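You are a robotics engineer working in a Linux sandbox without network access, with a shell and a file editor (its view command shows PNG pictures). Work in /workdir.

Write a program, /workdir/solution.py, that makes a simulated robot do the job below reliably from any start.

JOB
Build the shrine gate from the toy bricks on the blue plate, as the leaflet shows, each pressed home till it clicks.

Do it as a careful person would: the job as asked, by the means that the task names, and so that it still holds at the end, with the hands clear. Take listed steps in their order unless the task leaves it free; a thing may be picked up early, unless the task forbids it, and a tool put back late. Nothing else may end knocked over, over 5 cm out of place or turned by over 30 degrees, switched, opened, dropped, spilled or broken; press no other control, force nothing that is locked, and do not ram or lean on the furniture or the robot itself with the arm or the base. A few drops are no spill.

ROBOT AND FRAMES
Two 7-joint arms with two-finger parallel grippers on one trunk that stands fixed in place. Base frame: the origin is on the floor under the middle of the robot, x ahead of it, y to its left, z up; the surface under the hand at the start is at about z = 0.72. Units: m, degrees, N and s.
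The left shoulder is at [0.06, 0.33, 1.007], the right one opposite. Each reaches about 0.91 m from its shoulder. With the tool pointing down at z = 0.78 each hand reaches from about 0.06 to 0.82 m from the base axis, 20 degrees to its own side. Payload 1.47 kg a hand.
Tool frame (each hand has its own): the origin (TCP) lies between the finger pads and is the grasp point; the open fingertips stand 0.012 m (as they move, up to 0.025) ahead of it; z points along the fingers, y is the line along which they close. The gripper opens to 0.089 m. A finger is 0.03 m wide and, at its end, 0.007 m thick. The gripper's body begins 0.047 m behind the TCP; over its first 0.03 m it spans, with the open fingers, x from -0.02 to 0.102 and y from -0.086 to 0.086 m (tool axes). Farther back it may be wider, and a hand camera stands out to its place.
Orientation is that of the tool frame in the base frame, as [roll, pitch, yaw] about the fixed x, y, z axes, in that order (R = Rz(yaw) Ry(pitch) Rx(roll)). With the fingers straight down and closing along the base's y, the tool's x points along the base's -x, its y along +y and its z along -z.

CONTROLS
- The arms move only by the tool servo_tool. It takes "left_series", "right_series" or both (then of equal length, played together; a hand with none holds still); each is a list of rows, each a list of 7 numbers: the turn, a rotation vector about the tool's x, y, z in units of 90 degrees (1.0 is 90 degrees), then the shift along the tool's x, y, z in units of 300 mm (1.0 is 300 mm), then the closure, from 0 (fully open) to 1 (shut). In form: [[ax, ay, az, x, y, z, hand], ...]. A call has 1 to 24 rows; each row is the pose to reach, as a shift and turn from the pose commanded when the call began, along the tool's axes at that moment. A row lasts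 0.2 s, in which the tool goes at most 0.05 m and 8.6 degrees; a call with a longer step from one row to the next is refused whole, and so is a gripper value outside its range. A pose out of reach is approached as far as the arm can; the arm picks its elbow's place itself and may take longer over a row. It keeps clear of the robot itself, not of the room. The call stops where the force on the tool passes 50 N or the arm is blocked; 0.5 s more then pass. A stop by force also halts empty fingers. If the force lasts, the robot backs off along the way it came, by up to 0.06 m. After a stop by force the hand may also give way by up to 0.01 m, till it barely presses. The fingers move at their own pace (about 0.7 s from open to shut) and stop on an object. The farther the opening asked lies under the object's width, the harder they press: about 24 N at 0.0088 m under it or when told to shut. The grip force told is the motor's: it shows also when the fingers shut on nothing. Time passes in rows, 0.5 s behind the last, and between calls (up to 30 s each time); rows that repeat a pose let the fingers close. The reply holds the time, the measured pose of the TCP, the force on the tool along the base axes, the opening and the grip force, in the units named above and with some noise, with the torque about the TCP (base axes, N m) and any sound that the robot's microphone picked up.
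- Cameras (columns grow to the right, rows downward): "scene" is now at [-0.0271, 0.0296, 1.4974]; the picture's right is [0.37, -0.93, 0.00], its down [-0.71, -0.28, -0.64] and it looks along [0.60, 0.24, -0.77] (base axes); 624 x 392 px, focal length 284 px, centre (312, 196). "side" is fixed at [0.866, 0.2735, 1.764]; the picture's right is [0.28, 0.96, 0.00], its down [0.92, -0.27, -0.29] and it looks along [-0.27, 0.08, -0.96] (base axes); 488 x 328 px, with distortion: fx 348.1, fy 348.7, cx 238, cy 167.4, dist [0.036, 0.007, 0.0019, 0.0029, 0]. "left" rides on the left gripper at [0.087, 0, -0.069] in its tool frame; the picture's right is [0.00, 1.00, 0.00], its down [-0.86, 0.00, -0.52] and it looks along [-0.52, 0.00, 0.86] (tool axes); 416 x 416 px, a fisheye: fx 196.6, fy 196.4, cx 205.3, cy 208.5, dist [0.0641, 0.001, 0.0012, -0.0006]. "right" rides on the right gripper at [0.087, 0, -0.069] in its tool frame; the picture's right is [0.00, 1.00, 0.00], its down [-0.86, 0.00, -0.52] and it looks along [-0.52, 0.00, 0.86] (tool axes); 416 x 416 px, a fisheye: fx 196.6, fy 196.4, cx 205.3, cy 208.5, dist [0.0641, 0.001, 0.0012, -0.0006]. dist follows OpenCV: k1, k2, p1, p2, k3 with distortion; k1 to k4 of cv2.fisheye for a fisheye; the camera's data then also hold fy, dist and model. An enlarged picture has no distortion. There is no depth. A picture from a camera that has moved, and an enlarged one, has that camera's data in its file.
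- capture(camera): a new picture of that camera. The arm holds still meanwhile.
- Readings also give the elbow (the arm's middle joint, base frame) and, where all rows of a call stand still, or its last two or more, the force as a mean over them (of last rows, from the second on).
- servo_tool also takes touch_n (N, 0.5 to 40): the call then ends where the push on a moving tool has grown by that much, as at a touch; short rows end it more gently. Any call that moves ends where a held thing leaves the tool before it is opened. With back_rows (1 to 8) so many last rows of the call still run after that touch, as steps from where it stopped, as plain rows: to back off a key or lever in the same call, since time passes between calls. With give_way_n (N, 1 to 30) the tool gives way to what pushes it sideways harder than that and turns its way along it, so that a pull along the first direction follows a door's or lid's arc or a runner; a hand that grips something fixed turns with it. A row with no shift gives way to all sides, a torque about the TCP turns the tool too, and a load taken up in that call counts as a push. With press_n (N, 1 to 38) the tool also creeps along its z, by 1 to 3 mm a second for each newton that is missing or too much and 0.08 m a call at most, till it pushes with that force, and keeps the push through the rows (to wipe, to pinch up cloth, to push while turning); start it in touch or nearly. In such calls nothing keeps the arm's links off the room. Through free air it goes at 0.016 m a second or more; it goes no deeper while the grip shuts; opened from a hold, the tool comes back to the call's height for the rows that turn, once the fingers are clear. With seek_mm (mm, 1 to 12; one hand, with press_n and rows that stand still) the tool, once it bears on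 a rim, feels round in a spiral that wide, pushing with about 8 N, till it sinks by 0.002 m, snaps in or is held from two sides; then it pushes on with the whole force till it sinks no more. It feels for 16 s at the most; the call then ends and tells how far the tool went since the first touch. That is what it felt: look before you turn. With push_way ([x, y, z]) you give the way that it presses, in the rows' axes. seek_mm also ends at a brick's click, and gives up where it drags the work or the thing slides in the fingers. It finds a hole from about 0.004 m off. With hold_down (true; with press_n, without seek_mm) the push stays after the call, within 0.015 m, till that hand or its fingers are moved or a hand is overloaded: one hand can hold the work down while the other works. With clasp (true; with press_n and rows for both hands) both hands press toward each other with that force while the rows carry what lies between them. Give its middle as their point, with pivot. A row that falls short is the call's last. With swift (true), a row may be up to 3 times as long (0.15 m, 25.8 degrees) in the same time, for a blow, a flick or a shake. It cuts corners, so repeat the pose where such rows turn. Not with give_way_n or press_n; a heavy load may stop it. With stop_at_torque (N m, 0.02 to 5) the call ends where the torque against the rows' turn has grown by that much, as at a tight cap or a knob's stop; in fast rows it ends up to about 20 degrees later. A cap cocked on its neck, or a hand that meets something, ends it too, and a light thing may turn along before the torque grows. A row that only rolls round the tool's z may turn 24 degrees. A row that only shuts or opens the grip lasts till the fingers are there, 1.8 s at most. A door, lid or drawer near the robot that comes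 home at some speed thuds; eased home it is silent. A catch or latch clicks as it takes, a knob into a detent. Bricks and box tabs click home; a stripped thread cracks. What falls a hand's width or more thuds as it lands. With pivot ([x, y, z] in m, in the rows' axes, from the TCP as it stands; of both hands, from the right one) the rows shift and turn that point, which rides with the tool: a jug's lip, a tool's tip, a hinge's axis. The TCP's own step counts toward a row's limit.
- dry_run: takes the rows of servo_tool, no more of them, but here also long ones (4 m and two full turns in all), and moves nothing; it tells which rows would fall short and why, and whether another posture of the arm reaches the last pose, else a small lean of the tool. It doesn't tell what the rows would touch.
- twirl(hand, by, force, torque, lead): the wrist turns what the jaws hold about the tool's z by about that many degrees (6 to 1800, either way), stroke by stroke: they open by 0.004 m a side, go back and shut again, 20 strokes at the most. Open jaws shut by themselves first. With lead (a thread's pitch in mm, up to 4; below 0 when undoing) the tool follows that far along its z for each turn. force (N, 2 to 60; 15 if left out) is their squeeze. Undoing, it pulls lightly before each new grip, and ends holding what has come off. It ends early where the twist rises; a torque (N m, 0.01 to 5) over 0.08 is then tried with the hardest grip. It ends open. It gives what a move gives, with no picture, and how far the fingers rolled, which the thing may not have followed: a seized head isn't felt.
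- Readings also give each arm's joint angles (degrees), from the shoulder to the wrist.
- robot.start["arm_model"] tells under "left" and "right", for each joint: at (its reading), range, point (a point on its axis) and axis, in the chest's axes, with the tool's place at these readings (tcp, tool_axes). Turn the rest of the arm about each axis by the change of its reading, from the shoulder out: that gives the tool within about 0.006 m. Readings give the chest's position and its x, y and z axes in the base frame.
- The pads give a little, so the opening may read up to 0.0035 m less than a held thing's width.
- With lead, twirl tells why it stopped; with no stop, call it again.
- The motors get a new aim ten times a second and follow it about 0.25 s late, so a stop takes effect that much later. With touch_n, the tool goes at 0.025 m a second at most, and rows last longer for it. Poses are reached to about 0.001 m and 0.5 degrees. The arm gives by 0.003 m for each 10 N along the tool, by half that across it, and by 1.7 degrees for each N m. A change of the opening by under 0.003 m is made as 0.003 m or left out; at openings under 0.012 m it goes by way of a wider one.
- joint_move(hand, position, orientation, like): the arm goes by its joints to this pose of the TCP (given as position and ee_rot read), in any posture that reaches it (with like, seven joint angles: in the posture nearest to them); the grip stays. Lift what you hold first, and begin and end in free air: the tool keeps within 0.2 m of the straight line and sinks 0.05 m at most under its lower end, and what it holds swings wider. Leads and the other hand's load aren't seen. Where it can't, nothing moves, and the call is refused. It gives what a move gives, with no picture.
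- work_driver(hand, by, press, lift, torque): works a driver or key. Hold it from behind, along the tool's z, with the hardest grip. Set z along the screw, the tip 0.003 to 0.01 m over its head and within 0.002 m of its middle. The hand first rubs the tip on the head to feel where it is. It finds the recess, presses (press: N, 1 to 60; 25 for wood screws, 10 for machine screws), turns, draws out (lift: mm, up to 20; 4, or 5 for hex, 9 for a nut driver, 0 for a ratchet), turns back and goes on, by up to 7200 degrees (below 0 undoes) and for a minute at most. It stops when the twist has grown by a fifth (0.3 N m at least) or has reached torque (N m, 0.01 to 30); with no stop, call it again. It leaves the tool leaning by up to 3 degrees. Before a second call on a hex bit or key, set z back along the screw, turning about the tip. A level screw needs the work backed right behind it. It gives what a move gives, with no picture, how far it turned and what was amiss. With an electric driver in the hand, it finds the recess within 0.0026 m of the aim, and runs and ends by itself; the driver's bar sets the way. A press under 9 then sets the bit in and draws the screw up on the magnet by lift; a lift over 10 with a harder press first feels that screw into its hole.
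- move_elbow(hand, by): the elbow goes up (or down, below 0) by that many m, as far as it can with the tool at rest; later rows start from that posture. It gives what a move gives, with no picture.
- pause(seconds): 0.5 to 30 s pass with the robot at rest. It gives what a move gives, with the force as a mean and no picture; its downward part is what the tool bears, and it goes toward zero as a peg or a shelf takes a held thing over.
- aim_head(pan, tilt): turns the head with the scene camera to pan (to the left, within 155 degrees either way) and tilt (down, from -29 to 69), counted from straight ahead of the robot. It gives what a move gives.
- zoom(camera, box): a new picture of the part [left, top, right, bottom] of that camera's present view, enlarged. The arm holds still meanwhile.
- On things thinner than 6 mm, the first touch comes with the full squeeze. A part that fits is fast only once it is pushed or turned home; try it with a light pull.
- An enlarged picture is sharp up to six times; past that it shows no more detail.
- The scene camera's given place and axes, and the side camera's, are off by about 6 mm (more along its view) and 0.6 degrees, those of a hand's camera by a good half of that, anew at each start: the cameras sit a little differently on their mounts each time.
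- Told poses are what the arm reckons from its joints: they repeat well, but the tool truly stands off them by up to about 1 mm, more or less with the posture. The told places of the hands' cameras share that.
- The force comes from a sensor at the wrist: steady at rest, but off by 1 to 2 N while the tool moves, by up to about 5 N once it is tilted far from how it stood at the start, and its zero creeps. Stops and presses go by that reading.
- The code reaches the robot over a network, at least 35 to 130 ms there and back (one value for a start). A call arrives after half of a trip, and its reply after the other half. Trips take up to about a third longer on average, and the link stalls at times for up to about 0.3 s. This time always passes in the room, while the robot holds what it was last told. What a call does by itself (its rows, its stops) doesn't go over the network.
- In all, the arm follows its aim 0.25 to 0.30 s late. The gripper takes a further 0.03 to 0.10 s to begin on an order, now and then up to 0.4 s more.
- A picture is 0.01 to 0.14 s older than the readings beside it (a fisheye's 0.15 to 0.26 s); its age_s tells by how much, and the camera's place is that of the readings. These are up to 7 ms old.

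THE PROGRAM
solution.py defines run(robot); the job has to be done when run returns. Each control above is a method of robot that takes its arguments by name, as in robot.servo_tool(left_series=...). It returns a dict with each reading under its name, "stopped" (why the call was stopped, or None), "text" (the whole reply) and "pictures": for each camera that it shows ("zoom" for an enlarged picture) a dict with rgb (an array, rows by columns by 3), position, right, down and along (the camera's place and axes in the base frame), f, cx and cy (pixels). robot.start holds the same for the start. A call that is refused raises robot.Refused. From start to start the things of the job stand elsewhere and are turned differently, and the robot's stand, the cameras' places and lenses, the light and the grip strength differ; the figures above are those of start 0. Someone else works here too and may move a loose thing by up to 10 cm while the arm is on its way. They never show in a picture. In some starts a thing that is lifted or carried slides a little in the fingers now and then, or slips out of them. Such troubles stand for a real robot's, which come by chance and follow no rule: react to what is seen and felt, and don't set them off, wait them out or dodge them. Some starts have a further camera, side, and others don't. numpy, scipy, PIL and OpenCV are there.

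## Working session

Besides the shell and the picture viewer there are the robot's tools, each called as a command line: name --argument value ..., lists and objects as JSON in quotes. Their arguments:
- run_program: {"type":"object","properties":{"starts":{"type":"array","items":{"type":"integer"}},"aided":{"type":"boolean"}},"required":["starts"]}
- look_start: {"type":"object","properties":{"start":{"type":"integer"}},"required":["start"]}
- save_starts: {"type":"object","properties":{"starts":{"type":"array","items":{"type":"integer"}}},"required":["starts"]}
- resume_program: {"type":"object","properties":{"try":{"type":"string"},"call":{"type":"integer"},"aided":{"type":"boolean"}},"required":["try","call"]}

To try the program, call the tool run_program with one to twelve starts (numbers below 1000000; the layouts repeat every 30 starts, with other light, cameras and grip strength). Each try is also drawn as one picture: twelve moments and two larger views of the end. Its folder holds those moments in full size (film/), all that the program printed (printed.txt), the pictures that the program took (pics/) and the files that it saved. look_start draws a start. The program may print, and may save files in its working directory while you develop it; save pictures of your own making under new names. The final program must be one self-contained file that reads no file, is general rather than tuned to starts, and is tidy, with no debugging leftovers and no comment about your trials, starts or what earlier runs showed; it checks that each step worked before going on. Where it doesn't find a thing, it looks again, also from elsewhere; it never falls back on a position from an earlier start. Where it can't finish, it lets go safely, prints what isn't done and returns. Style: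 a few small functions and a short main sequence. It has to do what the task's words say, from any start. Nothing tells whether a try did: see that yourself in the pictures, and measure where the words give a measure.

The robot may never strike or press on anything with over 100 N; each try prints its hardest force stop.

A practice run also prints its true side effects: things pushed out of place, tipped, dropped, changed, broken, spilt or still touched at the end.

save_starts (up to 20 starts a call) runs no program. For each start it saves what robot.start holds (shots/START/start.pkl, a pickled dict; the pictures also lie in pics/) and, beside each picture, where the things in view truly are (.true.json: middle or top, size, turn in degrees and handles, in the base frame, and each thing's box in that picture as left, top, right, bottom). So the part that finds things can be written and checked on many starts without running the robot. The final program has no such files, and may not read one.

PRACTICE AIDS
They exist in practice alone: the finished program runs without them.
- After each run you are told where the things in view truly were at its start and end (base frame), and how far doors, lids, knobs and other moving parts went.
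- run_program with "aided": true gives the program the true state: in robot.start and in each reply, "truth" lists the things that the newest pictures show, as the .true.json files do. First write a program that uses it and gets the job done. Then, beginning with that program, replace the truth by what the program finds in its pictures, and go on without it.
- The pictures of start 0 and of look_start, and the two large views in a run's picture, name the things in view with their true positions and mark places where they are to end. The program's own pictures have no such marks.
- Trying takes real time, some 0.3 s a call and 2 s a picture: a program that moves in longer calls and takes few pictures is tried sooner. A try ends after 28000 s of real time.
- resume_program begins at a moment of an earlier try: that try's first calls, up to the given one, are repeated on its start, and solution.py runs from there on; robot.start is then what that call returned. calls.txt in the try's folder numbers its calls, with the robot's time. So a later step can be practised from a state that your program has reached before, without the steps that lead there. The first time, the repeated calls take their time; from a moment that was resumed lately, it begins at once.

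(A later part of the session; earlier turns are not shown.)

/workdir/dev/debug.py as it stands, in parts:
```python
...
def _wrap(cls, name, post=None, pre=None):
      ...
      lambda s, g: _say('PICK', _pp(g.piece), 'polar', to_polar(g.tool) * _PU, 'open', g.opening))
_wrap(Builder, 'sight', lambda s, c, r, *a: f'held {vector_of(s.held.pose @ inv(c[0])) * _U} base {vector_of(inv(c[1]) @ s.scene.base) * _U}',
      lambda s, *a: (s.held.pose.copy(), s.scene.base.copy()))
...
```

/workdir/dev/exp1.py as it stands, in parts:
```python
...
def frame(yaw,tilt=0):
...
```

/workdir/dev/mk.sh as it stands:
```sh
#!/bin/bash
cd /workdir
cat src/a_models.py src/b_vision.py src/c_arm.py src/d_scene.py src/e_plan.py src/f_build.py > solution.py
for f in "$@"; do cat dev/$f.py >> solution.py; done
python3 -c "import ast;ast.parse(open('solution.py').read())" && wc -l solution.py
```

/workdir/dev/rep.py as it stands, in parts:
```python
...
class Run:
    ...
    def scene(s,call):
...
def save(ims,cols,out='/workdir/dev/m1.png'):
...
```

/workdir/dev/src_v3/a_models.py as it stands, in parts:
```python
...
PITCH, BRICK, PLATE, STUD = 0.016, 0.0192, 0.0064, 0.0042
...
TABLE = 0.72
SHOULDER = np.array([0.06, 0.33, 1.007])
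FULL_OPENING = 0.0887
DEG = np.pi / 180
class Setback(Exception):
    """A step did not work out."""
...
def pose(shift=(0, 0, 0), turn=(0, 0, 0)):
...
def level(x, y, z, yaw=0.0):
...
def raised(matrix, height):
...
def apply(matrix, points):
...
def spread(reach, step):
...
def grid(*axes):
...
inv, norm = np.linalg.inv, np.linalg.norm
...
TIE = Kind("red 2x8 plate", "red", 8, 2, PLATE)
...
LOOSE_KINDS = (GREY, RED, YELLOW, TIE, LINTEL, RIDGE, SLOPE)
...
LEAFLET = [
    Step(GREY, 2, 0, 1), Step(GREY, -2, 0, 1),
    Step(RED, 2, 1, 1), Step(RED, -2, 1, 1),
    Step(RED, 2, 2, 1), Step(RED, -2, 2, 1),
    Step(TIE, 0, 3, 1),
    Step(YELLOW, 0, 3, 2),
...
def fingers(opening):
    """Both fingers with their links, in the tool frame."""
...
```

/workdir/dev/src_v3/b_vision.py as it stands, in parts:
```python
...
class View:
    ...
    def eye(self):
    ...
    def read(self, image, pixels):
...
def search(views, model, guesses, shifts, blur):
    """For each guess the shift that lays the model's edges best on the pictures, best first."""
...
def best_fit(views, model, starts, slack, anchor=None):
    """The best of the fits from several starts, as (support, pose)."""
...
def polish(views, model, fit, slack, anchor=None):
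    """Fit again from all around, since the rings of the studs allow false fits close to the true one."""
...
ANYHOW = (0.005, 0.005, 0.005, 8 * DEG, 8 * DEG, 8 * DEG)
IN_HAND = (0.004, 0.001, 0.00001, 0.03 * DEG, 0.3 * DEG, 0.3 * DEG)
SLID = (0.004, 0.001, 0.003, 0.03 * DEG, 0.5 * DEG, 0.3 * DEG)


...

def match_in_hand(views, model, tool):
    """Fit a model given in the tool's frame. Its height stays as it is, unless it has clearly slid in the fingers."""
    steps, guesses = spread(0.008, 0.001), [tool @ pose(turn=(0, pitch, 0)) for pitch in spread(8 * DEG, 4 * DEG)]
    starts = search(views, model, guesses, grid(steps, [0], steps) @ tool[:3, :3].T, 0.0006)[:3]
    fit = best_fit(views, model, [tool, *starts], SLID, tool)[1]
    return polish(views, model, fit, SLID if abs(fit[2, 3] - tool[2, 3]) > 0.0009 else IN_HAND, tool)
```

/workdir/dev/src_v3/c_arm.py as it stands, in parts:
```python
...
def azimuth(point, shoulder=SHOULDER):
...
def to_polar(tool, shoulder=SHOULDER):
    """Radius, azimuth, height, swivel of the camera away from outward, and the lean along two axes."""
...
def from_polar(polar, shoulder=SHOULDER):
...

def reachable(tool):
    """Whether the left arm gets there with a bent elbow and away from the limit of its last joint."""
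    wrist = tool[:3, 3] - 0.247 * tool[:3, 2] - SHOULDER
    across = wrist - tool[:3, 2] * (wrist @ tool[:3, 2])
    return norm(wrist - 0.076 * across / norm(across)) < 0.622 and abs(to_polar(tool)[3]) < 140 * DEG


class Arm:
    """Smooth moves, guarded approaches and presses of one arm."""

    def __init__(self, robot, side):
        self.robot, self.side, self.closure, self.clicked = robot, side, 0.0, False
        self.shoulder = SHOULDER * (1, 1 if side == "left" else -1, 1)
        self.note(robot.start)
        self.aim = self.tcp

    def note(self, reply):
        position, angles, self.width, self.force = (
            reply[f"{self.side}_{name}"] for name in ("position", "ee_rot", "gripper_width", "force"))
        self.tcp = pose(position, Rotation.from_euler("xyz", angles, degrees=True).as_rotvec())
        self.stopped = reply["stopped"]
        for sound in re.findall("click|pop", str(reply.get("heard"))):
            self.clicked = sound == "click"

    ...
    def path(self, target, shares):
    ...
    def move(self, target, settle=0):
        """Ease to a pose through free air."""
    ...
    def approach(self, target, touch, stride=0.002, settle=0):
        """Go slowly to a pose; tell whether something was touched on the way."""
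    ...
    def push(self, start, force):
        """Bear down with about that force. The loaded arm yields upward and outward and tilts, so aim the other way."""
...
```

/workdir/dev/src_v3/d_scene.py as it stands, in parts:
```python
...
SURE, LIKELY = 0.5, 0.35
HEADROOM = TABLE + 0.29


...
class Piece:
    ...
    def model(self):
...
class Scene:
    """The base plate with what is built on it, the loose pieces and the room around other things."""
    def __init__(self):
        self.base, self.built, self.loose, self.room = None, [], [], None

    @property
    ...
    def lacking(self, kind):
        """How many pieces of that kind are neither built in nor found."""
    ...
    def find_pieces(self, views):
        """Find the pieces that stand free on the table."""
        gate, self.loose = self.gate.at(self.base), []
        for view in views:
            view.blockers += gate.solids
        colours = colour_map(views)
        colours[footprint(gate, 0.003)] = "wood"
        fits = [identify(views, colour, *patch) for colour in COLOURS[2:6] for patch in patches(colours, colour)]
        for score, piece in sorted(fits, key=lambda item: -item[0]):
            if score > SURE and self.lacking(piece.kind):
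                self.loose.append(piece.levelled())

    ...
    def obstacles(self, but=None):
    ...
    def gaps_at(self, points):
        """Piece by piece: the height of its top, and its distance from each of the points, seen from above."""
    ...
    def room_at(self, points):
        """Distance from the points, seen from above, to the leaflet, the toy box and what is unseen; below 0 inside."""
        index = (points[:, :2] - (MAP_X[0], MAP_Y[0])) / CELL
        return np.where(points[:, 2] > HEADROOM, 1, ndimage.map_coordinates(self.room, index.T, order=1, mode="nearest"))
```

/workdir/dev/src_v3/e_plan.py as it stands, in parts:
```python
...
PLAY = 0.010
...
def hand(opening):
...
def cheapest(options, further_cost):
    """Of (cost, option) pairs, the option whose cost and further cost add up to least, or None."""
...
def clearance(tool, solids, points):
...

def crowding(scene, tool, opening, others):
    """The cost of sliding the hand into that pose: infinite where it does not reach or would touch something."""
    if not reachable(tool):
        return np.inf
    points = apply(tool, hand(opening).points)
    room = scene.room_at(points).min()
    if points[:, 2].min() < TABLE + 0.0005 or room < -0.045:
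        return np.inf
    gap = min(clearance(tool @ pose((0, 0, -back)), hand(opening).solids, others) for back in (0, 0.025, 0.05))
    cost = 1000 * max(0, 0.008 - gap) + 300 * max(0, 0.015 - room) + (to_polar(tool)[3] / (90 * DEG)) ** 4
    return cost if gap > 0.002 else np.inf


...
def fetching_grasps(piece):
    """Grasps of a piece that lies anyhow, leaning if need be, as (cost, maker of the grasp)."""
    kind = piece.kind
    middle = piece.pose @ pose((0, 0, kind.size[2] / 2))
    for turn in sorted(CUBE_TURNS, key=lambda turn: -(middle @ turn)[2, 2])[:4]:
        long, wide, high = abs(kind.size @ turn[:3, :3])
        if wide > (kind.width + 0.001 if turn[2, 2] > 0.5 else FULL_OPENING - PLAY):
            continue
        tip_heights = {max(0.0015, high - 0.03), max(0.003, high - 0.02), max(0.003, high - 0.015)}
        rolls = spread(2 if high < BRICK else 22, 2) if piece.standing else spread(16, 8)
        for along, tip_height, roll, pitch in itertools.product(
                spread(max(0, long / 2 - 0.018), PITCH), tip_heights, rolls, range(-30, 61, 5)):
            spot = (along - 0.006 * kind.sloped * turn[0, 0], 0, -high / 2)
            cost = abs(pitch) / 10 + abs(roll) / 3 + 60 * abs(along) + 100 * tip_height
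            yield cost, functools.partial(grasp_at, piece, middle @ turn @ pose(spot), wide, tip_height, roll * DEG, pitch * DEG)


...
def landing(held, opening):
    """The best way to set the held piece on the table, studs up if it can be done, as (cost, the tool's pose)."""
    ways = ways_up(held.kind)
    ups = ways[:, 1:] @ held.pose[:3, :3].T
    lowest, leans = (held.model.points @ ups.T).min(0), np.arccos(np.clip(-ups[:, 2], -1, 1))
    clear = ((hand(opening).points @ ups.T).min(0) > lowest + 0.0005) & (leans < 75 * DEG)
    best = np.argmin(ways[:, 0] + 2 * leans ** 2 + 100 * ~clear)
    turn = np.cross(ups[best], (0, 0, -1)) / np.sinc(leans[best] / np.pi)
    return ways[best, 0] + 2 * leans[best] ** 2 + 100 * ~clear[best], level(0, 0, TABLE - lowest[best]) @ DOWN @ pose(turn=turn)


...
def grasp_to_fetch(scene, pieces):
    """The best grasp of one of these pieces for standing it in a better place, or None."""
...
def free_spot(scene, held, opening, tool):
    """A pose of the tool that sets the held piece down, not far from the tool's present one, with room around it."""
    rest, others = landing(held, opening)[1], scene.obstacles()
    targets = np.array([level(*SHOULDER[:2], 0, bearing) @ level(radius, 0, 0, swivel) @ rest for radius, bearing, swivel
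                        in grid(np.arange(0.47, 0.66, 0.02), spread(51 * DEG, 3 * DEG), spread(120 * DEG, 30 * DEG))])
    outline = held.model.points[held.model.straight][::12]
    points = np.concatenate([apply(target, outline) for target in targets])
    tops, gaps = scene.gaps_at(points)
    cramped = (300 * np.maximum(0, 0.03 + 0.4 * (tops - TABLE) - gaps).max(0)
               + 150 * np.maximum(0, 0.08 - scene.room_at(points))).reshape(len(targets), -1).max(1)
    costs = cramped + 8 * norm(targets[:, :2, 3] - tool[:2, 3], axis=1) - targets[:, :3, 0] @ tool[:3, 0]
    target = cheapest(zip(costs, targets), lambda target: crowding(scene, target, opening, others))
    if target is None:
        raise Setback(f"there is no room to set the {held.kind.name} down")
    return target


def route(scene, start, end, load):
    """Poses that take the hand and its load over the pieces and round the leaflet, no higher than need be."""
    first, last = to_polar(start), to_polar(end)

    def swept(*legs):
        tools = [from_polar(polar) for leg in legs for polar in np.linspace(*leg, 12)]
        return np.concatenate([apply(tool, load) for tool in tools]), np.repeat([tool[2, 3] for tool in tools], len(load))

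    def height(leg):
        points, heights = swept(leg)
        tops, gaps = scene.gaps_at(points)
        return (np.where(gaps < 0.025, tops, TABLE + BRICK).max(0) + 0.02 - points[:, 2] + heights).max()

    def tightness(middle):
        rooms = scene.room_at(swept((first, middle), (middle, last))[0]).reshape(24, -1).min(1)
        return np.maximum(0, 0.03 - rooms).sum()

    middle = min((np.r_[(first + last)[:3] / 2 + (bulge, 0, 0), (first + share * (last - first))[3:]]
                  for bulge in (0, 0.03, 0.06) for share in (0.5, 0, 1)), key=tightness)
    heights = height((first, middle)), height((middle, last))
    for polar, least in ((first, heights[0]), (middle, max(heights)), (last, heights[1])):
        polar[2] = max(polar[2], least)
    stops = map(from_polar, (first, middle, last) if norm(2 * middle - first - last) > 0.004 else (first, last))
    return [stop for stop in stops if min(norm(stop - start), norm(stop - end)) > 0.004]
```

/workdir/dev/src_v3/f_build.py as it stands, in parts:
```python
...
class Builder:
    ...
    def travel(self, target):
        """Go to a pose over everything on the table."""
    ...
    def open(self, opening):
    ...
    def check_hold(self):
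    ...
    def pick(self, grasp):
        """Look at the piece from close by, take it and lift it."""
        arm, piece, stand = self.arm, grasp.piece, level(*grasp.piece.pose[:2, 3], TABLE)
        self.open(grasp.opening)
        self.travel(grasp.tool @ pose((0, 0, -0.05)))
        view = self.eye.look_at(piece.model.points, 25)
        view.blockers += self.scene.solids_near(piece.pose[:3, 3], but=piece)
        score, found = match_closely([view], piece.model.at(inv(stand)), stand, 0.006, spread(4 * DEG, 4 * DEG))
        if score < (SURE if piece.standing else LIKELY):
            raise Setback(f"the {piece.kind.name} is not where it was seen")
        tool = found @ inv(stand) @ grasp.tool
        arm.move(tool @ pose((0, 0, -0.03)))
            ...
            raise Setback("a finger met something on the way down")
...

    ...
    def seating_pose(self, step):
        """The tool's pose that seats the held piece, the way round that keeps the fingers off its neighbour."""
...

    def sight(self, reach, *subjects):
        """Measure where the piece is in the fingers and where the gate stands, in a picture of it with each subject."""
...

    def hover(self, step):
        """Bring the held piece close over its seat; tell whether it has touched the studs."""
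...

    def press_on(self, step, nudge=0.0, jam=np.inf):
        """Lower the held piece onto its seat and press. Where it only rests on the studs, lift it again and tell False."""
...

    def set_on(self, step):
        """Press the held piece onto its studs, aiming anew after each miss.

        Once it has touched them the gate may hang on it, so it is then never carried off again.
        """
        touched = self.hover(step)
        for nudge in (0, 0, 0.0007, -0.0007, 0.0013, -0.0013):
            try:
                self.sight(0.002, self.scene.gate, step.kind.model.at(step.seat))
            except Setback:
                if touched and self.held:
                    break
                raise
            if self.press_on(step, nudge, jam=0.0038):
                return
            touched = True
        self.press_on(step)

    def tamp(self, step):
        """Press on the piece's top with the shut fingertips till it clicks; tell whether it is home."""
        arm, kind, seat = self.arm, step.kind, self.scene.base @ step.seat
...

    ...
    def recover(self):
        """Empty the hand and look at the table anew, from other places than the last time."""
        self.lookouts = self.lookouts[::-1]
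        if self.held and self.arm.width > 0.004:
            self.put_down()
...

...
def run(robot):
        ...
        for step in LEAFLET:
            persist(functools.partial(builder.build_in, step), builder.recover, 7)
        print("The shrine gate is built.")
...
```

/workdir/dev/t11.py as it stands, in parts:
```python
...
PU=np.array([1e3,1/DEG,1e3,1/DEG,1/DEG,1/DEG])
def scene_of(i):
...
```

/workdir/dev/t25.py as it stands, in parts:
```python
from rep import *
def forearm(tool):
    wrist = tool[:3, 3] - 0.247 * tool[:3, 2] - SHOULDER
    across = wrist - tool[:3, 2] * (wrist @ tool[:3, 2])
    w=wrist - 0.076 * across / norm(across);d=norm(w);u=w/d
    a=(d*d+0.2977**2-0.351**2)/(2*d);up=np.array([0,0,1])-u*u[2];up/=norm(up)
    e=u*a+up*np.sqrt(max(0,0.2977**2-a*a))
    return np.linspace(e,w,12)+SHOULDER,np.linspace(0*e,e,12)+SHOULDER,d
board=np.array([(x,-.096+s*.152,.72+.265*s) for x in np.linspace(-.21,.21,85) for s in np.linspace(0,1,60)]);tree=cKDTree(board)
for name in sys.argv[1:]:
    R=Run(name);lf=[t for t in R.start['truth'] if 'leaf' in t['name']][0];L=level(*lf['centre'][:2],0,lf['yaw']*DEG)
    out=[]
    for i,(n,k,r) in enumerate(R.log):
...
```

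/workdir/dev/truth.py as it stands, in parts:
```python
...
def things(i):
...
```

```bash
cd /workdir; python3 - <<'E'
import re
def sub(f,a,b):
    s=open(f).read(); assert s.count(a)==1,(f,a,s.count(a)); open(f,'w').write(s.replace(a,b))
f='src/b_vision.py'
sub(f,'''IN_HAND = (0.004, 0.001, 0.00001, 0.03 * DEG, 0.3 * DEG, 0.3 * DEG)
SLID = (0.004, 0.001, 0.003, 0.03 * DEG, 0.5 * DEG, 0.3 * DEG)
''','')
s=open(f).read();i=s.index('def match_in_hand')
open(f,'w').write(s[:i]+'''def match_in_hand(views, model, tool, sink):
    """Fit a model given in the tool's frame. It may have slid in the fingers, but along them only as far as sink."""
    guesses = [tool @ pose(turn=(0, pitch, 0)) for pitch in spread(8 * DEG, 4 * DEG)]
    shifts = grid(spread(0.008, 0.001), [0], spread(sink, 0.001)) @ tool[:3, :3].T
    starts = [tool, *search(views, model, guesses, shifts, 0.0006)[:3]]
    slack = (0.004, 0.001, 0.00001 + sink / 3, 0.03 * DEG, 0.4 * DEG, 0.3 * DEG)
    return polish(views, model, best_fit(views, model, starts, slack, tool)[1], slack, tool)
''')
f='src/c_arm.py'
s=open(f).read();i=s.index('def reachable');j=s.index('class Arm')
open(f,'w').write(s[:i]+'''def forearm(tool):
    """Points from the left arm's elbow, taken to point up, to its wrist."""
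    wrist = tool[:3, 3] - 0.247 * tool[:3, 2] - SHOULDER
    across = wrist - tool[:3, 2] * (wrist @ tool[:3, 2])
    wrist -= 0.076 * across / norm(across)
    span, way = norm(wrist), wrist / norm(wrist)
    out, up = (span ** 2 + UPPER_ARM ** 2 - FOREARM ** 2) / (2 * span), (0, 0, 1) - way * way[2]
    return SHOULDER + np.linspace(out * way + np.sqrt(max(0, UPPER_ARM ** 2 - out ** 2)) * up / norm(up), wrist, 10)


'''+s[j:])
sub(f,'''        self.robot, self.side, self.closure, self.clicked = robot, side, 0.0, False
''','''        self.robot, self.side, self.closure, self.clicked, self.knocks = robot, side, 0.0, False, 0
''')
sub(f,'''        self.stopped = reply["stopped"]
''','''        self.stopped = reply["stopped"]
        self.knocks += "blocked" in str(self.stopped)
''')
sub('src/a_models.py','''SHOULDER = np.array([0.06, 0.33, 1.007])
''','''SHOULDER, UPPER_ARM, FOREARM = np.array([0.06, 0.33, 1.007]), 0.298, 0.351
''')
f='src/d_scene.py'
sub(f,'''HEADROOM = TABLE + 0.29
''','''LEAFLET_TOP = TABLE + 0.265
''')
sub(f,'''        self.base, self.built, self.loose, self.room = None, [], [], None
''','''        self.base, self.built, self.loose, self.doubts, self.room = None, [], [], [], None
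''')
sub(f,'''        """Find the pieces that stand free on the table."""''','''        """Find the pieces that stand free on the table, but for places where a close look has shown otherwise."""''')
sub(f,'''            if score > SURE and self.lacking(piece.kind):
''','''            if score > SURE and self.lacking(piece.kind) and all(norm(piece.pose[:3, 3] - at) > 0.015 for at in self.doubts):
''')
sub(f,'''        return np.where(points[:, 2] > HEADROOM, 1, ndimage.map_coordinates(self.room, index.T, order=1, mode="nearest"))
''','''        room = ndimage.map_coordinates(self.room, index.T, order=1, mode="nearest")
        return np.where(points[:, 2] > LEAFLET_TOP + 0.025, 1, room)

    def leaflet_gap(self, points):
        """How near the points come to the leaflet, which leans back toward the robot."""
        feet = points * (1, 1, 0) + (np.minimum(points[:, 2:], LEAFLET_TOP) - TABLE) * (np.tan(30 * DEG), 0, 0)
        return np.hypot(np.maximum(0, points[:, 2] - LEAFLET_TOP), np.maximum(0, self.room_at(feet))).min()
''')
f='src/e_plan.py'
sub(f,'''def crowding(scene, tool, opening, others):
    """The cost of sliding the hand into that pose: infinite where it does not reach or would touch something."""
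    if not reachable(tool):
        return np.inf
''','''def strain(scene, tool):
    """By how much the arm is too straight in that pose, or its forearm too near the leaflet."""
    points = forearm(tool)
    return max(0, 1.085 - points[0, 2], 0.075 - scene.leaflet_gap(points))


def crowding(scene, tool, opening, others):
    """The cost of sliding the hand into that pose: infinite where it does not reach or would touch something."""
    swivel = to_polar(tool)[3]
    if abs(swivel) > 140 * DEG or strain(scene, tool) or strain(scene, tool @ pose((0, 0, -0.05))):
        return np.inf
''')
sub(f,'''(to_polar(tool)[3] / (90 * DEG)) ** 4''','''(swivel / (90 * DEG)) ** 4''')
sub(f,'(leans < 75 * DEG)','(leans < 66 * DEG)')
f='src/f_build.py'
sub(f,'''        if score < (SURE if piece.standing else LIKELY):
''','''        if score < (SURE if piece.standing else LIKELY):
            self.scene.doubts.append(piece.pose[:3, 3])
''')
sub(f,'def sight(self, reach, *subjects):','def sight(self, subjects, reach, sink=0.0):')
sub(f,'match_in_hand(views, model, tool)','match_in_hand(views, model, tool, sink)')
s=open(f).read();i=s.index('    def hover');j=s.index('    def press_on')
open(f,'w').write(s[:i]+'''    def feel_height(self, step):
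        """Rest the held piece on top of the studs, a little beside its seat, to feel how it sits along the fingers."""
        arm, seat = self.arm, self.scene.base @ step.seat
        tool = pose(seat[:3, :3] @ (0.002 * step.beside, 0.003, STUD)) @ self.seating_pose(step)
        arm.move(raised(tool, 0.025))
        arm.approach(raised(tool, -0.003), touch=3, stride=0.0015)
        start = arm.aim
        arm.push(start, 5)
        rise = arm.tcp[2, 3] - tool[2, 3]
        arm.move(raised(start, 0.005))
        self.check_hold()
        if abs(rise) > 0.0035:
            raise Setback(f"the {step.kind.name} did not meet the studs of its seat")
        self.held.pose = pose((0, 0, rise)) @ self.held.pose
        arm.move(pose(seat[:3, :3] @ (0.001 * step.beside, 0, 0.009)) @ self.seating_pose(step), settle=2)

'''+s[j:])
s=open(f).read();i=s.index('    def set_on');j=s.index('    def tamp')
open(f,'w').write(s[:i]+'''    def set_on(self, step):
        """Press the held piece onto its studs, aiming anew after each miss.

        Once it has been pressed the gate may hang on it, so it is then never carried off again.
        """
        self.travel(raised(self.seating_pose(step), 0.045))
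        self.sight([self.scene.gate], reach=0.008, sink=0.008)
        self.feel_height(step)
        for misses, nudge in enumerate((0, 0, 0.0007, -0.0007, 0.0013, -0.0013)):
            try:
                self.sight([self.scene.gate, step.kind.model.at(step.seat)], reach=0.002)
            except Setback:
                if misses and self.held:
                    break
                raise
            if self.press_on(step, nudge, jam=0.0038):
                return
        self.press_on(step)

'''+s[j:])
sub(f,'''        self.lookouts = self.lookouts[::-1]
''','''        if self.arm.knocks > 2:
            raise Setback("something keeps blocking the arm")
        self.lookouts = self.lookouts[::-1]
''')
sub(f,'builder.recover, 7)','builder.recover, 10)')
E
cat > dev/t27.py <<'E'
"""kinematic simulation of the recovery of fallen pieces"""
import sys;sys.path.insert(0,'dev')
from t11 import *
def settle(p):
    up=p.pose[2,:3];k=np.argmax(abs(up));face=np.eye(3)[k]*np.sign(up[k]);v=p.pose[:3,:3]@face
    ax=np.cross(v,(0,0,1));M=pose(turn=ax/max(norm(ax),1e-9)*np.arccos(min(1,v[2])))@p.pose
    c=apply(p.pose,(0,0,p.kind.size[2]/2));M[:3,3]+=c-apply(M,(0,0,p.kind.size[2]/2))
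    M[2,3]+=TABLE-apply(M,p.kind.model.points)[:,2].min();return Piece(p.kind,M)
def legs(sc,a,b,load):
    st=[a,*route(sc,a,b,load.points[::3]),b]
    tools=[from_polar(p) for u,v in zip(st,st[1:]) for p in np.linspace(to_polar(u),to_polar(v),10)]
    return min(sc.leaflet_gap(forearm(t)) for t in tools),min(forearm(t)[0,2] for t in tools),min(sc.room_at(apply(t,load.points)).min() for t in tools)
def g(seed):
    rng=np.random.default_rng(seed);lay=rng.choice([i for i in range(30) if i not in (15,) and any('leaf' in t['name'] for t in things(i))])
    sc=scene_of(lay);n=rng.integers(14);t0=time.process_time()
    for st in LEAFLET[:n+1]:
        p=next(p for p in sc.loose if p.kind is st.kind);sc.loose.remove(p)
        if st is not LEAFLET[n]: sc.built.append(st)
    step=LEAFLET[n];kind=step.kind
    for _ in range(500):
        at=(sc.base[:2,3] if rng.random()<.6 else p.pose[:2,3])+rng.normal(0,.05,2)
        face=rng.choice(3,p=[.6,.3,.1] if kind.length<.07 and not kind.sloped else [.65,.35,0]) if kind is not TIE else 1
        turn=[(np.pi/2*rng.choice([-1,1]),0,0),(np.pi,0,0),(0,-np.pi/2,0)][face]
        P=settle(Piece(kind,level(*at,.74,rng.uniform(-np.pi,np.pi))@pose(turn=turn)))
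        if clearance(P.pose,kind.model.solids,sc.obstacles())>.003 and sc.room_at(P.model.points).min()>0.005 and norm(at-SHOULDER[:2])<.8: break
    sc.loose.append(P);out=[];now=from_polar((.58,24*DEG,1.03,0,0,-12*DEG));worst=[]
    head=f'{seed} L{lay} {kind.name.split()[1]}{"s"*kind.sloped}{"p"*(kind is TIE)} f{face} r{norm(at-SHOULDER[:2]):.2f} az{azimuth(P.pose[:3,3])/DEG:.0f} gap{clearance(P.pose,kind.model.solids,sc.obstacles(P))*1e3:.0f} room{sc.room_at(P.model.points).min()*1e3:.0f}'
    res='LOOP'
    for _ in range(6):
        if P.standing: res='ok';break
        gr=grasp_to_fetch(sc,[P])
        if not gr: res='NOGRASP';break
        worst.append(legs(sc,now,gr.tool@pose((0,0,-.05)),hand(gr.opening)));sc.loose.remove(P)
        try: T=free_spot(sc,gr.held,gr.opening,gr.tool)
        except Setback: res='NOSPOT';break
        load=hand(gr.opening)+gr.held.model
        worst.append(legs(sc,raised(gr.tool,.05),raised(T,.035),load))
        Q=Piece(kind,T@gr.held.pose);P=settle(Q);sc.loose.append(P)
        worst.append(legs(sc,T@pose((0,0,-.05)),now,hand(gr.opening)))
        a,b=to_polar(gr.tool)*PU,to_polar(T)*PU;tilt=np.degrees(np.arccos(min(1,abs(Q.pose[2,:3]).max())))
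        out.append(f"sw{a[3]:.0f}({a[4]:.0f},{a[5]:.0f})>r{b[0]:.0f}({b[4]:.0f},{b[5]:.0f})t{tilt:.0f}")
    w=np.min(worst,0)*1e3 if worst else np.zeros(3)
    return res,len(out),w,f'{head} {res} {" ".join(out)} worst {w.round()} cpu{time.process_time()-t0:.0f}'
if __name__=='__main__':
    with Pool(2) as p: R=p.map(g,range(int(sys.argv[1]),int(sys.argv[2])),1)
    for res,n,w,line in R:
        if res!='ok' or n>2 or w[0]<65 or w[1]<1070 or w[2]<-45 or len(sys.argv)>3: print(line)
    from collections import Counter
    print(Counter((r[0],r[1]) for r in R))
E
time python3 dev/t27.py 0 80
```

```text
0 L24 2x2 f1 r0.69 az-1 gap20 room236 ok sw2(-0,-0)>r610(0,0)t0 sw0(-0,15)>r650(48,-28)t20 sw59(-13,8)>r650(22,-37)t32 worst [  90. 1105.    3.] cpu15
4 L21 2x3s f0 r0.72 az3 gap22 room358 NOGRASP  worst [0. 0. 0.] cpu5
7 L27 2x2 f0 r0.50 az2 gap14 room67 ok sw-23(5,-8)>r470(-0,-63)t32 worst [  40. 1182.  -10.] cpu8
10 L22 2x3s f0 r0.58 az2 gap8 room123 NOGRASP  worst [0. 0. 0.] cpu9
14 L4 2x4 f1 r0.54 az17 gap54 room36 ok sw1(-0,5)>r590(-0,5)t0 sw90(-15,0)>r610(48,-28)t20 sw59(-13,8)>r610(37,-22)t32 worst [  82. 1162.   18.] cpu22
23 L0 2x2 f0 r0.71 az1 gap4 room269 NOGRASP  worst [0. 0. 0.] cpu5
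25 L13 2x2 f1 r0.59 az18 gap3 room149 ok sw43(34,-36)>r530(-35,20)t0 sw62(13,-7)>r530(-34,19)t36 worst [  82. 1069.   13.] cpu9
26 L25 2x8p f1 r0.41 az-26 gap91 room101 ok sw2(0,0)>r470(0,0)t0 sw4(-5,-60)>r470(-24,42)t18 sw32(0,-0)>r470(-50,29)t32 worst [  32. 1071.  -21.] cpu25
46 L13 2x3s f1 r0.67 az-7 gap36 room256 ok sw16(6,7)>r650(33,-56)t20 sw29(-5,9)>r650(20,-35)t40 worst [ 123. 1068.   42.] cpu10
47 L2 2x8 f1 r0.74 az-29 gap81 room447 ok sw-80(-3,-9)>r650(-2,-4)t0 sw-31(-28,-47)>r490(53,31)t26 sw28(0,0)>r470(57,33)t24 worst [ 180. 1098.  107.] cpu28
Counter({('ok', 1): 48, ('ok', 2): 25, ('ok', 3): 4, ('NOGRASP', 0): 3})
real	5m33.702s
user	10m53.923s
sys	0m5.315s
```

```bash
cd /workdir; python3 - <<'E'
def sub(f,a,b):
    s=open(f).read(); assert s.count(a)==1,(f,a,s.count(a)); open(f,'w').write(s.replace(a,b))
f='src/e_plan.py'
s=open(f).read();i=s.index('def route')
open(f,'w').write(s[:i]+'''def route(scene, start, end, load):
    """Poses that take the hand and its load over the pieces and round the leaflet, no higher than need be."""
    first, last = to_polar(start), to_polar(end)

    def sweep(*leg):
        return [from_polar(polar) for polar in np.linspace(*leg, 12)]

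    def height(*leg):
        points = np.concatenate([apply(raised(tool, -tool[2, 3]), load) for tool in sweep(*leg)])
        tops, gaps = scene.gaps_at(points)
        return (np.where(gaps < 0.025, tops, TABLE + BRICK).max(0) + 0.02 - points[:, 2]).max()

    def tightness(middle):
        return sum(max(0, 0.03 - scene.room_at(apply(tool, load)).min()) + 3 * strain(scene, tool)
                   for tool in sweep(first, middle) + sweep(middle, last))

    middles = [(first + np.repeat(shares, 3) * (last - first) + (bulge, 0, 0, 0, 0, 0)) * (1, 1, 1, 1, lean, lean)
               for *shares, lean, bulge in itertools.product((0.5, 0, 1), (0.5, 0, 1), (1, 0), (0, 0.03, 0.06))]
    middle = cheapest([(0.03 * norm(2 * middle - first - last), middle) for middle in middles], tightness)
    heights = height(first, middle), height(middle, last)
    for polar, least in ((first, heights[0]), (middle, max(heights)), (last, heights[1])):
        polar[2] = max(polar[2], least)
    stops = map(from_polar, (first, middle, last) if norm(2 * middle - first - last) > 0.004 else (first, last))
    return [stop for stop in stops if min(norm(stop - start), norm(stop - end)) > 0.004]
''')
sub(f,'''        if wide > (kind.width + 0.001 if turn[2, 2] > 0.5 else FULL_OPENING - PLAY):
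            continue
''','''        if wide > FULL_OPENING - PLAY or kind.sloped and abs(turn[0, 1]) > 0.5 and turn[2, 2] > 0.5:
            continue
''')
sub(f,'''        rolls = spread(2 if high < BRICK else 22, 2) if piece.standing else spread(16, 8)
''','''        rolls = spread(2, 2) if high < BRICK or wide > 0.05 else spread(22, 2) if piece.standing else spread(16, 8)
''')
sub(f,'''100 * tip_height
''','''100 * tip_height + 50 * wide
''')
E
(python3 dev/t27.py 4 5 v; python3 dev/t27.py 7 8 v) & (python3 dev/t27.py 26 27 v;python3 dev/t27.py 10 11 v) ; wait; python3 dev/t11.py | cut -c1-150
```

```text
4 L21 2x3s f0 r0.72 az3 gap22 room358 NOGRASP  worst [0. 0. 0.] cpu5
Counter({('NOGRASP', 0): 1})
26 L25 2x8p f1 r0.41 az-26 gap91 room101 ok sw2(0,0)>r470(0,0)t0 sw1(-1,-60)>r470(-52,30)t30 sw-26(0,-0)>r470(-54,31)t28 worst [  42. 1121.  -10.] cpu16
Counter({('ok', 3): 1})
7 L27 2x2 f0 r0.50 az2 gap14 room67 ok sw-23(5,-8)>r470(-0,-63)t32 worst [  45. 1182.   10.] cpu8
Counter({('ok', 1): 1})
10 L22 2x3s f0 r0.58 az2 gap8 room123 NOGRASP  worst [0. 0. 0.] cpu8
Counter({('NOGRASP', 0): 1})
0  -13 0
1 2x2 r718 sw-31 (-3,-4)>r650 t0; 2x2 r733 sw-9 (-2,-10)>r650 t0; 2x3 r714 sw54 (8,-6)>r650 t0 15 2
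2 2x8 r777 sw-85 (-3,-22)>r650 t0; 2x3 r725 sw-77 (1,-6)>r650 t0 70 6
3 2x2 r708 sw-27 (-2,-4)>r650 t0; 2x2 r727 sw-2 (-0,-10)>r630 t0; 2x8 r736 sw-34 (-8,-12)>r650 t0; 2x3 r725 sw65 (18,-8)>r650 t0 -1 3
4 2x4 r553 sw-84 (-20,-0)>r650 t0; 2x3 r744 sw45 (9,-12)>r650 t0 -19 22
5 2x2 r744 sw-38 (-12,-16)>r610 t0; 2x8 r723 sw-48 (-7,-7)>r650 t0 22 2
6 2x2 r726 sw14 (2,-10)>r630 t0; 2x2 r753 sw43 (17,-18)>r650 t0 66 2
7 2x8 r432 sw-68 (5,2)>r470 t0; 2x2 r742 sw30 (8,-13)>r650 t0; 2x3 r769 sw38 (19,-23)>r650 t0 -22 2
8 2x2 r713 sw-17 (-1,-5)>r650 t0; 2x2 r751 sw14 (4,-15)>r650 t0 -2 1
9 2x2 r736 sw26 (7,-13)>r650 t0; 2x2 r734 sw-38 (-9,-12)>r650 t0; 2x3 r732 sw44 (10,-11)>r650 t0 22 2
10 2x8 r745 sw79 (-2,-12)>r650 t0; 2x3 r748 sw-82 (-3,-13)>r650 t0 11 3
11 2x2 r715 sw38 (3,-4)>r650 t0; 2x2 r744 sw1 (0,-15)>r630 t0; 2x3 r708 sw65 (5,-2)>r650 t0 -5 2
12 2x2 r709 sw29 (2,-4)>r650 t0; 2x2 r735 sw35 (9,-12)>r570 t0; 2x8 r742 sw65 (11,-12)>r650 t0; 2x3 r763 sw73 (-0,-17)>r650 t0 40 4
13 2x3 r758 sw44 (21,-22)>r650 t0 -4 1
14 2x2 r735 sw-11 (-2,-10)>r650 t0; 2x3 r726 sw71 (8,-7)>r650 t0 9 1
15 ['2x2 r561 sw45 (-18,18)>r590 t0', '2x2 r584 sw30 (-3,4)>r590 t0', '2x2 r590 sw30 (-2,4)>r590 t0', '2x2 r590 sw30 (-2,4)>r590 t0'] LOOP
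16 2x2 r736 sw-35 (-9,-12)>r650 t0; 2x8 r718 sw-86 (0,-4)>r590 t0; 2x3 r719 sw83 (4,-5)>r650 t0 7 3
17 2x2 r734 sw-6 (-1,-10)>r650 t0; 2x8 r753 sw85 (-1,-14)>r650 t0; 2x3 r757 sw-88 (0,-16)>r650 t0 71 5
18 2x8 r744 sw83 (-1,-12)>r650 t0; 2x3 r752 sw-85 (1,-14)>r650 t0 36 4
19 2x8 r716 sw67 (4,-4)>r650 t0; 2x3 r725 sw78 (-1,-6)>r650 t0 -10 2
20 2x3 r761 sw-70 (-4,-17)>r650 t0 15 1
21 2x2 r753 sw-34 (-11,-17)>r650 t0; 2x3 r752 sw73 (1,-15)>r650 t0 29 2
22 2x8 r764 sw-64 (-18,-20)>r630 t0; 2x3 r753 sw41 (16,-19)>r650 t0 5 5
23 2x2 r710 sw62 (4,-2)>r650 t0; 2x2 r716 sw-9 (-1,-5)>r650 t0; 2x8 r714 sw-29 (-2,-4)>r650 t0; 2x3 r774 sw89 (-0,-22)>r650 t0 28 4
24 2x2 r714 sw-42 (-3,-4)>r650 t0; 2x2 r755 sw26 (9,-18)>r650 t0; 2x2 r720 sw13 (1,-5)>r650 t0; 2x2 r732 sw-28 (-5,-9)>r650 t0; 2x4 r550 sw-76 (-0,0)>
25 2x8 r715 sw-66 (-9,-4)>r630 t0; 2x3 r734 sw55 (16,-12)>r650 t0 21 2
26 2x2 r720 sw-22 (-2,-5)>r650 t0; 2x8 r760 sw-81 (-2,-17)>r650 t0; 2x3 r717 sw55 (8,-6)>r650 t0 44 5
27 2x8 r755 sw-49 (-23,-20)>r650 t0; 2x3 r758 sw70 (10,-16)>r650 t0 -2 4
28 2x2 r721 sw-12 (-1,-5)>r650 t0; 2x8 r760 sw87 (4,-16)>r650 t0; 2x3 r725 sw39 (6,-8)>r650 t0 115 5
29 2x2 r749 sw-6 (-2,-15)>r650 t0; 2x8 r762 sw-40 (-16,-19)>r650 t0; 2x3 r731 sw-70 (3,-8)>r650 t0 -13 3
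```

```bash
cd /workdir; python3 - <<'E'
def sub(f,a,b):
    s=open(f).read(); assert s.count(a)==1,(f,a,s.count(a)); open(f,'w').write(s.replace(a,b))
f='src/e_plan.py'
sub(f,'''    """By how much the arm is too straight in that pose, or its forearm too near the leaflet."""''','''    """By how much the arm is too straight or too folded in that pose, or its forearm too near the leaflet."""''')
sub(f,'''1.085 - points[0, 2], 0.075''','''1.085 - points[0, 2], 0.32 - norm(points[-1] - SHOULDER), 0.075''')
sub('dev/t27.py',"if not gr: res='NOGRASP';break","if not gr:\n            res='NOGRASP';pickle.dump((sc.base,len(sc.built),[(LOOSE_KINDS.index(p.kind),p.pose) for p in sc.loose]),open(f'/tmp/ng{seed}.pkl','wb'));break")
E
(python3 dev/t27.py 4 5 v; python3 dev/t27.py 7 8 v;python3 dev/t27.py 23 24 v) & (python3 dev/t27.py 26 27 v;python3 dev/t27.py 10 11 v) ; wait; python3 - <<'E'
import sys;sys.path.insert(0,'dev')
from rep import *
ims=[]
for seed in (4,10,23):
    base,n,loose=pickle.load(open(f'/tmp/ng{seed}.pkl','rb'));sc=Scene();sc.base=base;sc.built=LEAFLET[:n];sc.loose=[Piece(LOOSE_KINDS[k],p) for k,p in loose]
    c=sc.loose[-1].pose[:2,3];im=np.full((450,450,3),255,np.uint8)
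    for p in sc.pieces:
        for q in p.model.points:
            u=225-(q[1::-1]-c[::-1])*2000;cv2.circle(im,tuple(u.round().astype(int)),0,(255,0,0) if p is sc.loose[-1] else (0,int(min(255,(q[2]-.72)*2000)),0),-1)
    cv2.putText(im,f'{seed} built {n}',(5,20),0,.6,(0,0,0));ims.append(im)
save(ims,3)
E
```

```text
4 L21 2x3s f0 r0.72 az3 gap22 room358 NOGRASP  worst [0. 0. 0.] cpu6
Counter({('NOGRASP', 0): 1})
7 L27 2x2 f0 r0.50 az2 gap14 room67 ok sw-23(5,-8)>r570(-0,-63)t32 worst [ 106. 1170.   10.] cpu8
Counter({('ok', 1): 1})
23 L0 2x2 f0 r0.71 az1 gap4 room269 NOGRASP  worst [0. 0. 0.] cpu5
Counter({('NOGRASP', 0): 1})
26 L25 2x8p f1 r0.41 az-26 gap91 room101 LOOP sw2(0,0)>r470(0,0)t0 sw0(0,0)>r470(0,0)t0 sw0(0,0)>r470(0,0)t0 sw0(0,0)>r470(0,0)t0 sw0(0,0)>r470(0,0)t0 sw0(0,0)>r470(0,0)t0 worst [ 156. 1270.   55.] cpu37
Counter({('LOOP', 6): 1})
10 L22 2x3s f0 r0.58 az2 gap8 room123 NOGRASP  worst [0. 0. 0.] cpu9
Counter({('NOGRASP', 0): 1})
```

View /workdir/dev/m1.png

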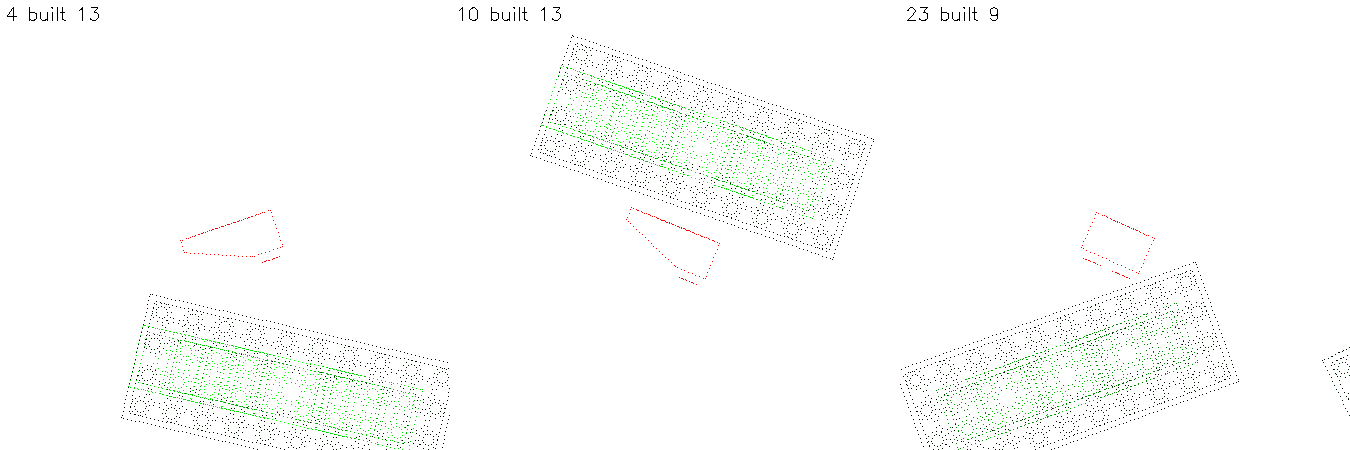

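```bash
cd /workdir; python3 - <<'E'
def sub(f,a,b):
    s=open(f).read(); assert s.count(a)==1,(f,a,s.count(a)); open(f,'w').write(s.replace(a,b))
f='src/e_plan.py'
sub(f,'''spread(22, 2) if piece.standing else spread(16, 8)''','''spread(22, 2) if piece.standing else spread(24, 8)''')
sub(f,'''    cramped = (300 * np.maximum(0, 0.03 + 0.4 * (tops - TABLE) - gaps).max(0)
               + 150 * np.maximum(0, 0.08 - scene.room_at(points))).reshape(len(targets), -1).max(1)
''','''    need = 1 if (rest @ held.pose)[2, 2] > 0.99 else 2
    cramped = (300 * np.maximum(0, need * 0.03 + 0.4 * (tops - TABLE) - gaps).max(0)
               + 150 * np.maximum(0, need * 0.08 - scene.room_at(points))).reshape(len(targets), -1).max(1)
''')
sub(f,'''with room around it."""
    rest''','''with room around it.

    A piece that does not come down level and studs up needs more room, to fall over or to be taken again.
    """
    rest''')
E
(python3 dev/t27.py 26 27 v;python3 dev/t27.py 10 11 v) & (python3 dev/t27.py 47 48 v); wait; python3 - <<'E'
s=open('/workdir/dev/debug.py').read()
s=s.replace("_wrap(Builder, 'sight', lambda s, c, r, *a:","_wrap(Builder, 'feel_height', lambda s, c, r, *a: f'rise {(s.held.pose[2, 3] - c) * 1e3:.2f}', lambda s, *a: s.held.pose[2, 3])\n_wrap(Builder, 'sight', lambda s, c, r, *a:")
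open('/workdir/dev/debug.py','w').write(s)
E
dev/mk.sh debug
```

```text
47 L2 2x8 f1 r0.74 az-29 gap81 room447 ok sw-93(-48,-25)>r470(57,33)t26 sw26(0,0)>r470(57,33)t24 worst [ 176. 1098.  116.] cpu20
Counter({('ok', 2): 1})
26 L25 2x8p f1 r0.41 az-26 gap91 room101 LOOP sw2(0,0)>r470(0,0)t0 sw30(0,0)>r470(0,0)t0 sw30(0,0)>r470(0,0)t0 sw30(0,0)>r470(0,0)t0 sw30(0,0)>r470(0,0)t0 sw30(0,0)>r470(0,0)t0 worst [ 156. 1270.   55.] cpu31
Counter({('LOOP', 6): 1})
10 L22 2x3s f0 r0.58 az2 gap8 room123 ok sw60(-28,-12)>r630(54,-16)t36 worst [ 128. 1154.   10.] cpu12
Counter({('ok', 1): 1})
1371 solution.py
```

run_program --starts '[10,11,13]' --aided true

```text
start 10: the program ran to its end; ended at 721 s after 449 calls; force stops 0; side effects: none; picture: runs/024_start10/film.png
truly, at the start (base frame, m): blue base plate middle [0.647, 0.341, 0.725], turned 86.0 degrees; grey two-by-two brick middle [0.565, 0.564, 0.732], turned -112.0 degrees; grey two-by-two brick middle [0.506, 0.055, 0.732], turned -94.0 degrees; red two-by-two brick middle [0.57, 0.438, 0.732], turned -122.0 degrees; red two-by-two brick middle [0.532, 0.666, 0.732], turned -57.0 degrees; red two-by-two brick middle [0.548, 0.316, 0.732], turned -82.0 degrees; red two-by-two brick middle [0.567, 0.255, 0.732], turned -78.0 degrees; red two-by-eight building plate middle [0.453, 0.162, 0.725], turned -113.0 degrees; yellow two-by-two brick middle [0.51, 0.513, 0.732], turned -101.0 degrees; red two-by-two brick middle [0.729, 0.451, 0.732], turned -79.0 degrees; red two-by-two brick middle [0.702, 0.51, 0.732], turned 89.0 degrees; red two-by-eight brick middle [0.792, 0.175, 0.732], turned 67.0 degrees; black two-by-four brick middle [0.625, 0.184, 0.732], turned -56.0 degrees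; black two-by-three sloped brick middle [0.707, 0.206, 0.732], turned -75.0 degrees; black two-by-three sloped brick middle [0.782, 0.539, 0.732], turned 114.0 degrees; leaflet middle [0.342, 0.571, 0.853], turned 92.0 degrees
truly, at the end (base frame, m): blue base plate middle [0.642, 0.341, 0.725], turned 87.0 degrees; grey two-by-two brick middle [0.643, 0.373, 0.738], turned -93.0 degrees; grey two-by-two brick middle [0.64, 0.309, 0.738], turned -3.0 degrees; red two-by-two brick middle [0.643, 0.373, 0.777], turned 177.0 degrees; red two-by-two brick middle [0.64, 0.309, 0.802], turned 177.0 degrees; red two-by-two brick middle [0.643, 0.373, 0.757], turned -3.0 degrees; red two-by-two brick middle [0.64, 0.309, 0.757], turned -3.0 degrees; red two-by-eight building plate middle [0.642, 0.341, 0.789], turned -93.0 degrees; yellow two-by-two brick middle [0.642, 0.341, 0.802], turned 177.0 degrees; red two-by-two brick middle [0.64, 0.309, 0.776], turned -3.0 degrees; red two-by-two brick middle [0.643, 0.373, 0.802], turned 177.0 degrees; red two-by-eight brick middle [0.642, 0.341, 0.821], turned 87.0 degrees; black two-by-four brick middle [0.642, 0.341, 0.841], turned -93.0 degrees; black two-by-three sloped brick middle [0.644, 0.397, 0.841], turned 87.0 degrees; black two-by-three sloped brick middle [0.639, 0.285, 0.841], turned -93.0 degrees; toy mallet middle [0.25, -0.264, 0.859], turned 90.0 degrees
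tamp 10 339 True clicks False True
tamp 13 448 True clicks False True
The shrine gate is built.

start 11: the program ran to its end; ended at 736 s after 465 calls; force stops 0; side effects: none; picture: runs/024_start11/film.png
truly, at the start (base frame, m): blue base plate middle [0.693, 0.343, 0.725], turned 80.0 degrees; grey two-by-two brick middle [0.545, 0.575, 0.732], turned -72.0 degrees; grey two-by-two brick middle [0.687, -0.016, 0.732], turned -81.0 degrees; red two-by-two brick middle [0.56, 0.441, 0.732], turned -107.0 degrees; red two-by-two brick middle [0.584, 0.637, 0.732], turned -75.0 degrees; red two-by-two brick middle [0.591, 0.364, 0.732], turned -114.0 degrees; red two-by-two brick middle [0.597, 0.17, 0.732], turned -119.0 degrees; red two-by-eight building plate middle [0.555, 0.056, 0.725], turned -90.0 degrees; yellow two-by-two brick middle [0.637, 0.576, 0.732], turned -63.0 degrees; red two-by-two brick middle [0.8, 0.437, 0.732], turned -81.0 degrees; red two-by-two brick middle [0.661, 0.503, 0.732], turned 80.0 degrees; red two-by-eight brick middle [0.731, 0.143, 0.732], turned 70.0 degrees; black two-by-four brick middle [0.556, 0.287, 0.732], turned -116.0 degrees; black two-by-three sloped brick middle [0.659, 0.128, 0.732], turned -102.0 degrees; black two-by-three sloped brick middle [0.731, 0.564, 0.732], turned 84.0 degrees; leaflet middle [0.364, 0.465, 0.853], turned 101.0 degrees
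truly, at the end (base frame, m): blue base plate middle [0.688, 0.343, 0.725], turned 81.0 degrees; grey two-by-two brick middle [0.693, 0.375, 0.738], turned -9.0 degrees; grey two-by-two brick middle [0.683, 0.312, 0.738], turned -9.0 degrees; red two-by-two brick middle [0.693, 0.375, 0.777], turned 171.0 degrees; red two-by-two brick middle [0.693, 0.375, 0.802], turned -9.0 degrees; red two-by-two brick middle [0.693, 0.375, 0.757], turned 171.0 degrees; red two-by-two brick middle [0.683, 0.312, 0.777], turned 171.0 degrees; red two-by-eight building plate middle [0.688, 0.343, 0.789], turned -99.0 degrees; yellow two-by-two brick middle [0.688, 0.343, 0.802], turned -9.0 degrees; red two-by-two brick middle [0.683, 0.312, 0.802], turned 171.0 degrees; red two-by-two brick middle [0.683, 0.312, 0.757], turned -9.0 degrees; red two-by-eight brick middle [0.688, 0.343, 0.821], turned 81.0 degrees; black two-by-four brick middle [0.688, 0.343, 0.841], turned -99.0 degrees; black two-by-three sloped brick middle [0.697, 0.399, 0.841], turned 81.0 degrees; black two-by-three sloped brick middle [0.679, 0.288, 0.841], turned -99.0 degrees; leaflet middle [0.364, 0.465, 0.853], turned 101.0 degrees
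miss 1 82
tamp 10 361 True clicks False True
The shrine gate is built.

start 13: the program ran to its end; ended at 771 s after 501 calls; force stops 0; side effects: none; picture: runs/024_start13/film.png
truly, at the start (base frame, m): blue base plate middle [0.672, 0.382, 0.725], turned 99.0 degrees; grey two-by-two brick middle [0.546, 0.57, 0.732], turned -71.0 degrees; grey two-by-two brick middle [0.53, 0.044, 0.732], turned -108.0 degrees; red two-by-two brick middle [0.513, 0.418, 0.732], turned -88.0 degrees; red two-by-two brick middle [0.668, 0.667, 0.732], turned -85.0 degrees; red two-by-two brick middle [0.647, 0.249, 0.732], turned -122.0 degrees; red two-by-two brick middle [0.523, 0.173, 0.732], turned -119.0 degrees; red two-by-eight building plate middle [0.421, 0.203, 0.725], turned -92.0 degrees; yellow two-by-two brick middle [0.631, 0.556, 0.732], turned -88.0 degrees; red two-by-two brick middle [0.751, 0.424, 0.732], turned -97.0 degrees; red two-by-two brick middle [0.714, 0.544, 0.732], turned 92.0 degrees; red two-by-eight brick middle [0.688, 0.09, 0.732], turned 111.0 degrees; black two-by-four brick middle [0.531, 0.279, 0.732], turned -96.0 degrees; black two-by-three sloped brick middle [0.72, 0.222, 0.732], turned -123.0 degrees; black two-by-three sloped brick middle [0.783, 0.593, 0.732], turned 63.0 degrees; leaflet middle [0.349, 0.565, 0.853], turned 97.0 degrees
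truly, at the end (base frame, m): blue base plate middle [0.665, 0.38, 0.725], turned 100.0 degrees; grey two-by-two brick middle [0.66, 0.411, 0.738], turned -170.0 degrees; grey two-by-two brick middle [0.671, 0.348, 0.738], turned 10.0 degrees; red two-by-two brick middle [0.671, 0.349, 0.802], turned -170.0 degrees; red two-by-two brick middle [0.66, 0.412, 0.802], turned 10.0 degrees; red two-by-two brick middle [0.671, 0.348, 0.757], turned -170.0 degrees; red two-by-two brick middle [0.671, 0.348, 0.776], turned -170.0 degrees; red two-by-eight building plate middle [0.665, 0.38, 0.789], turned -80.0 degrees; yellow two-by-two brick middle [0.665, 0.38, 0.802], turned -170.0 degrees; red two-by-two brick middle [0.66, 0.412, 0.757], turned -170.0 degrees; red two-by-two brick middle [0.66, 0.412, 0.776], turned 10.0 degrees; red two-by-eight brick middle [0.665, 0.38, 0.821], turned 100.0 degrees; black two-by-four brick middle [0.665, 0.38, 0.841], turned -80.0 degrees; black two-by-three sloped brick middle [0.656, 0.435, 0.841], turned 100.0 degrees; black two-by-three sloped brick middle [0.675, 0.325, 0.841], turned -80.0 degrees; toy mallet middle [0.25, -0.264, 0.859], turned 90.0 degrees
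tamp 10 398 True clicks False False
The shrine gate is built.
```

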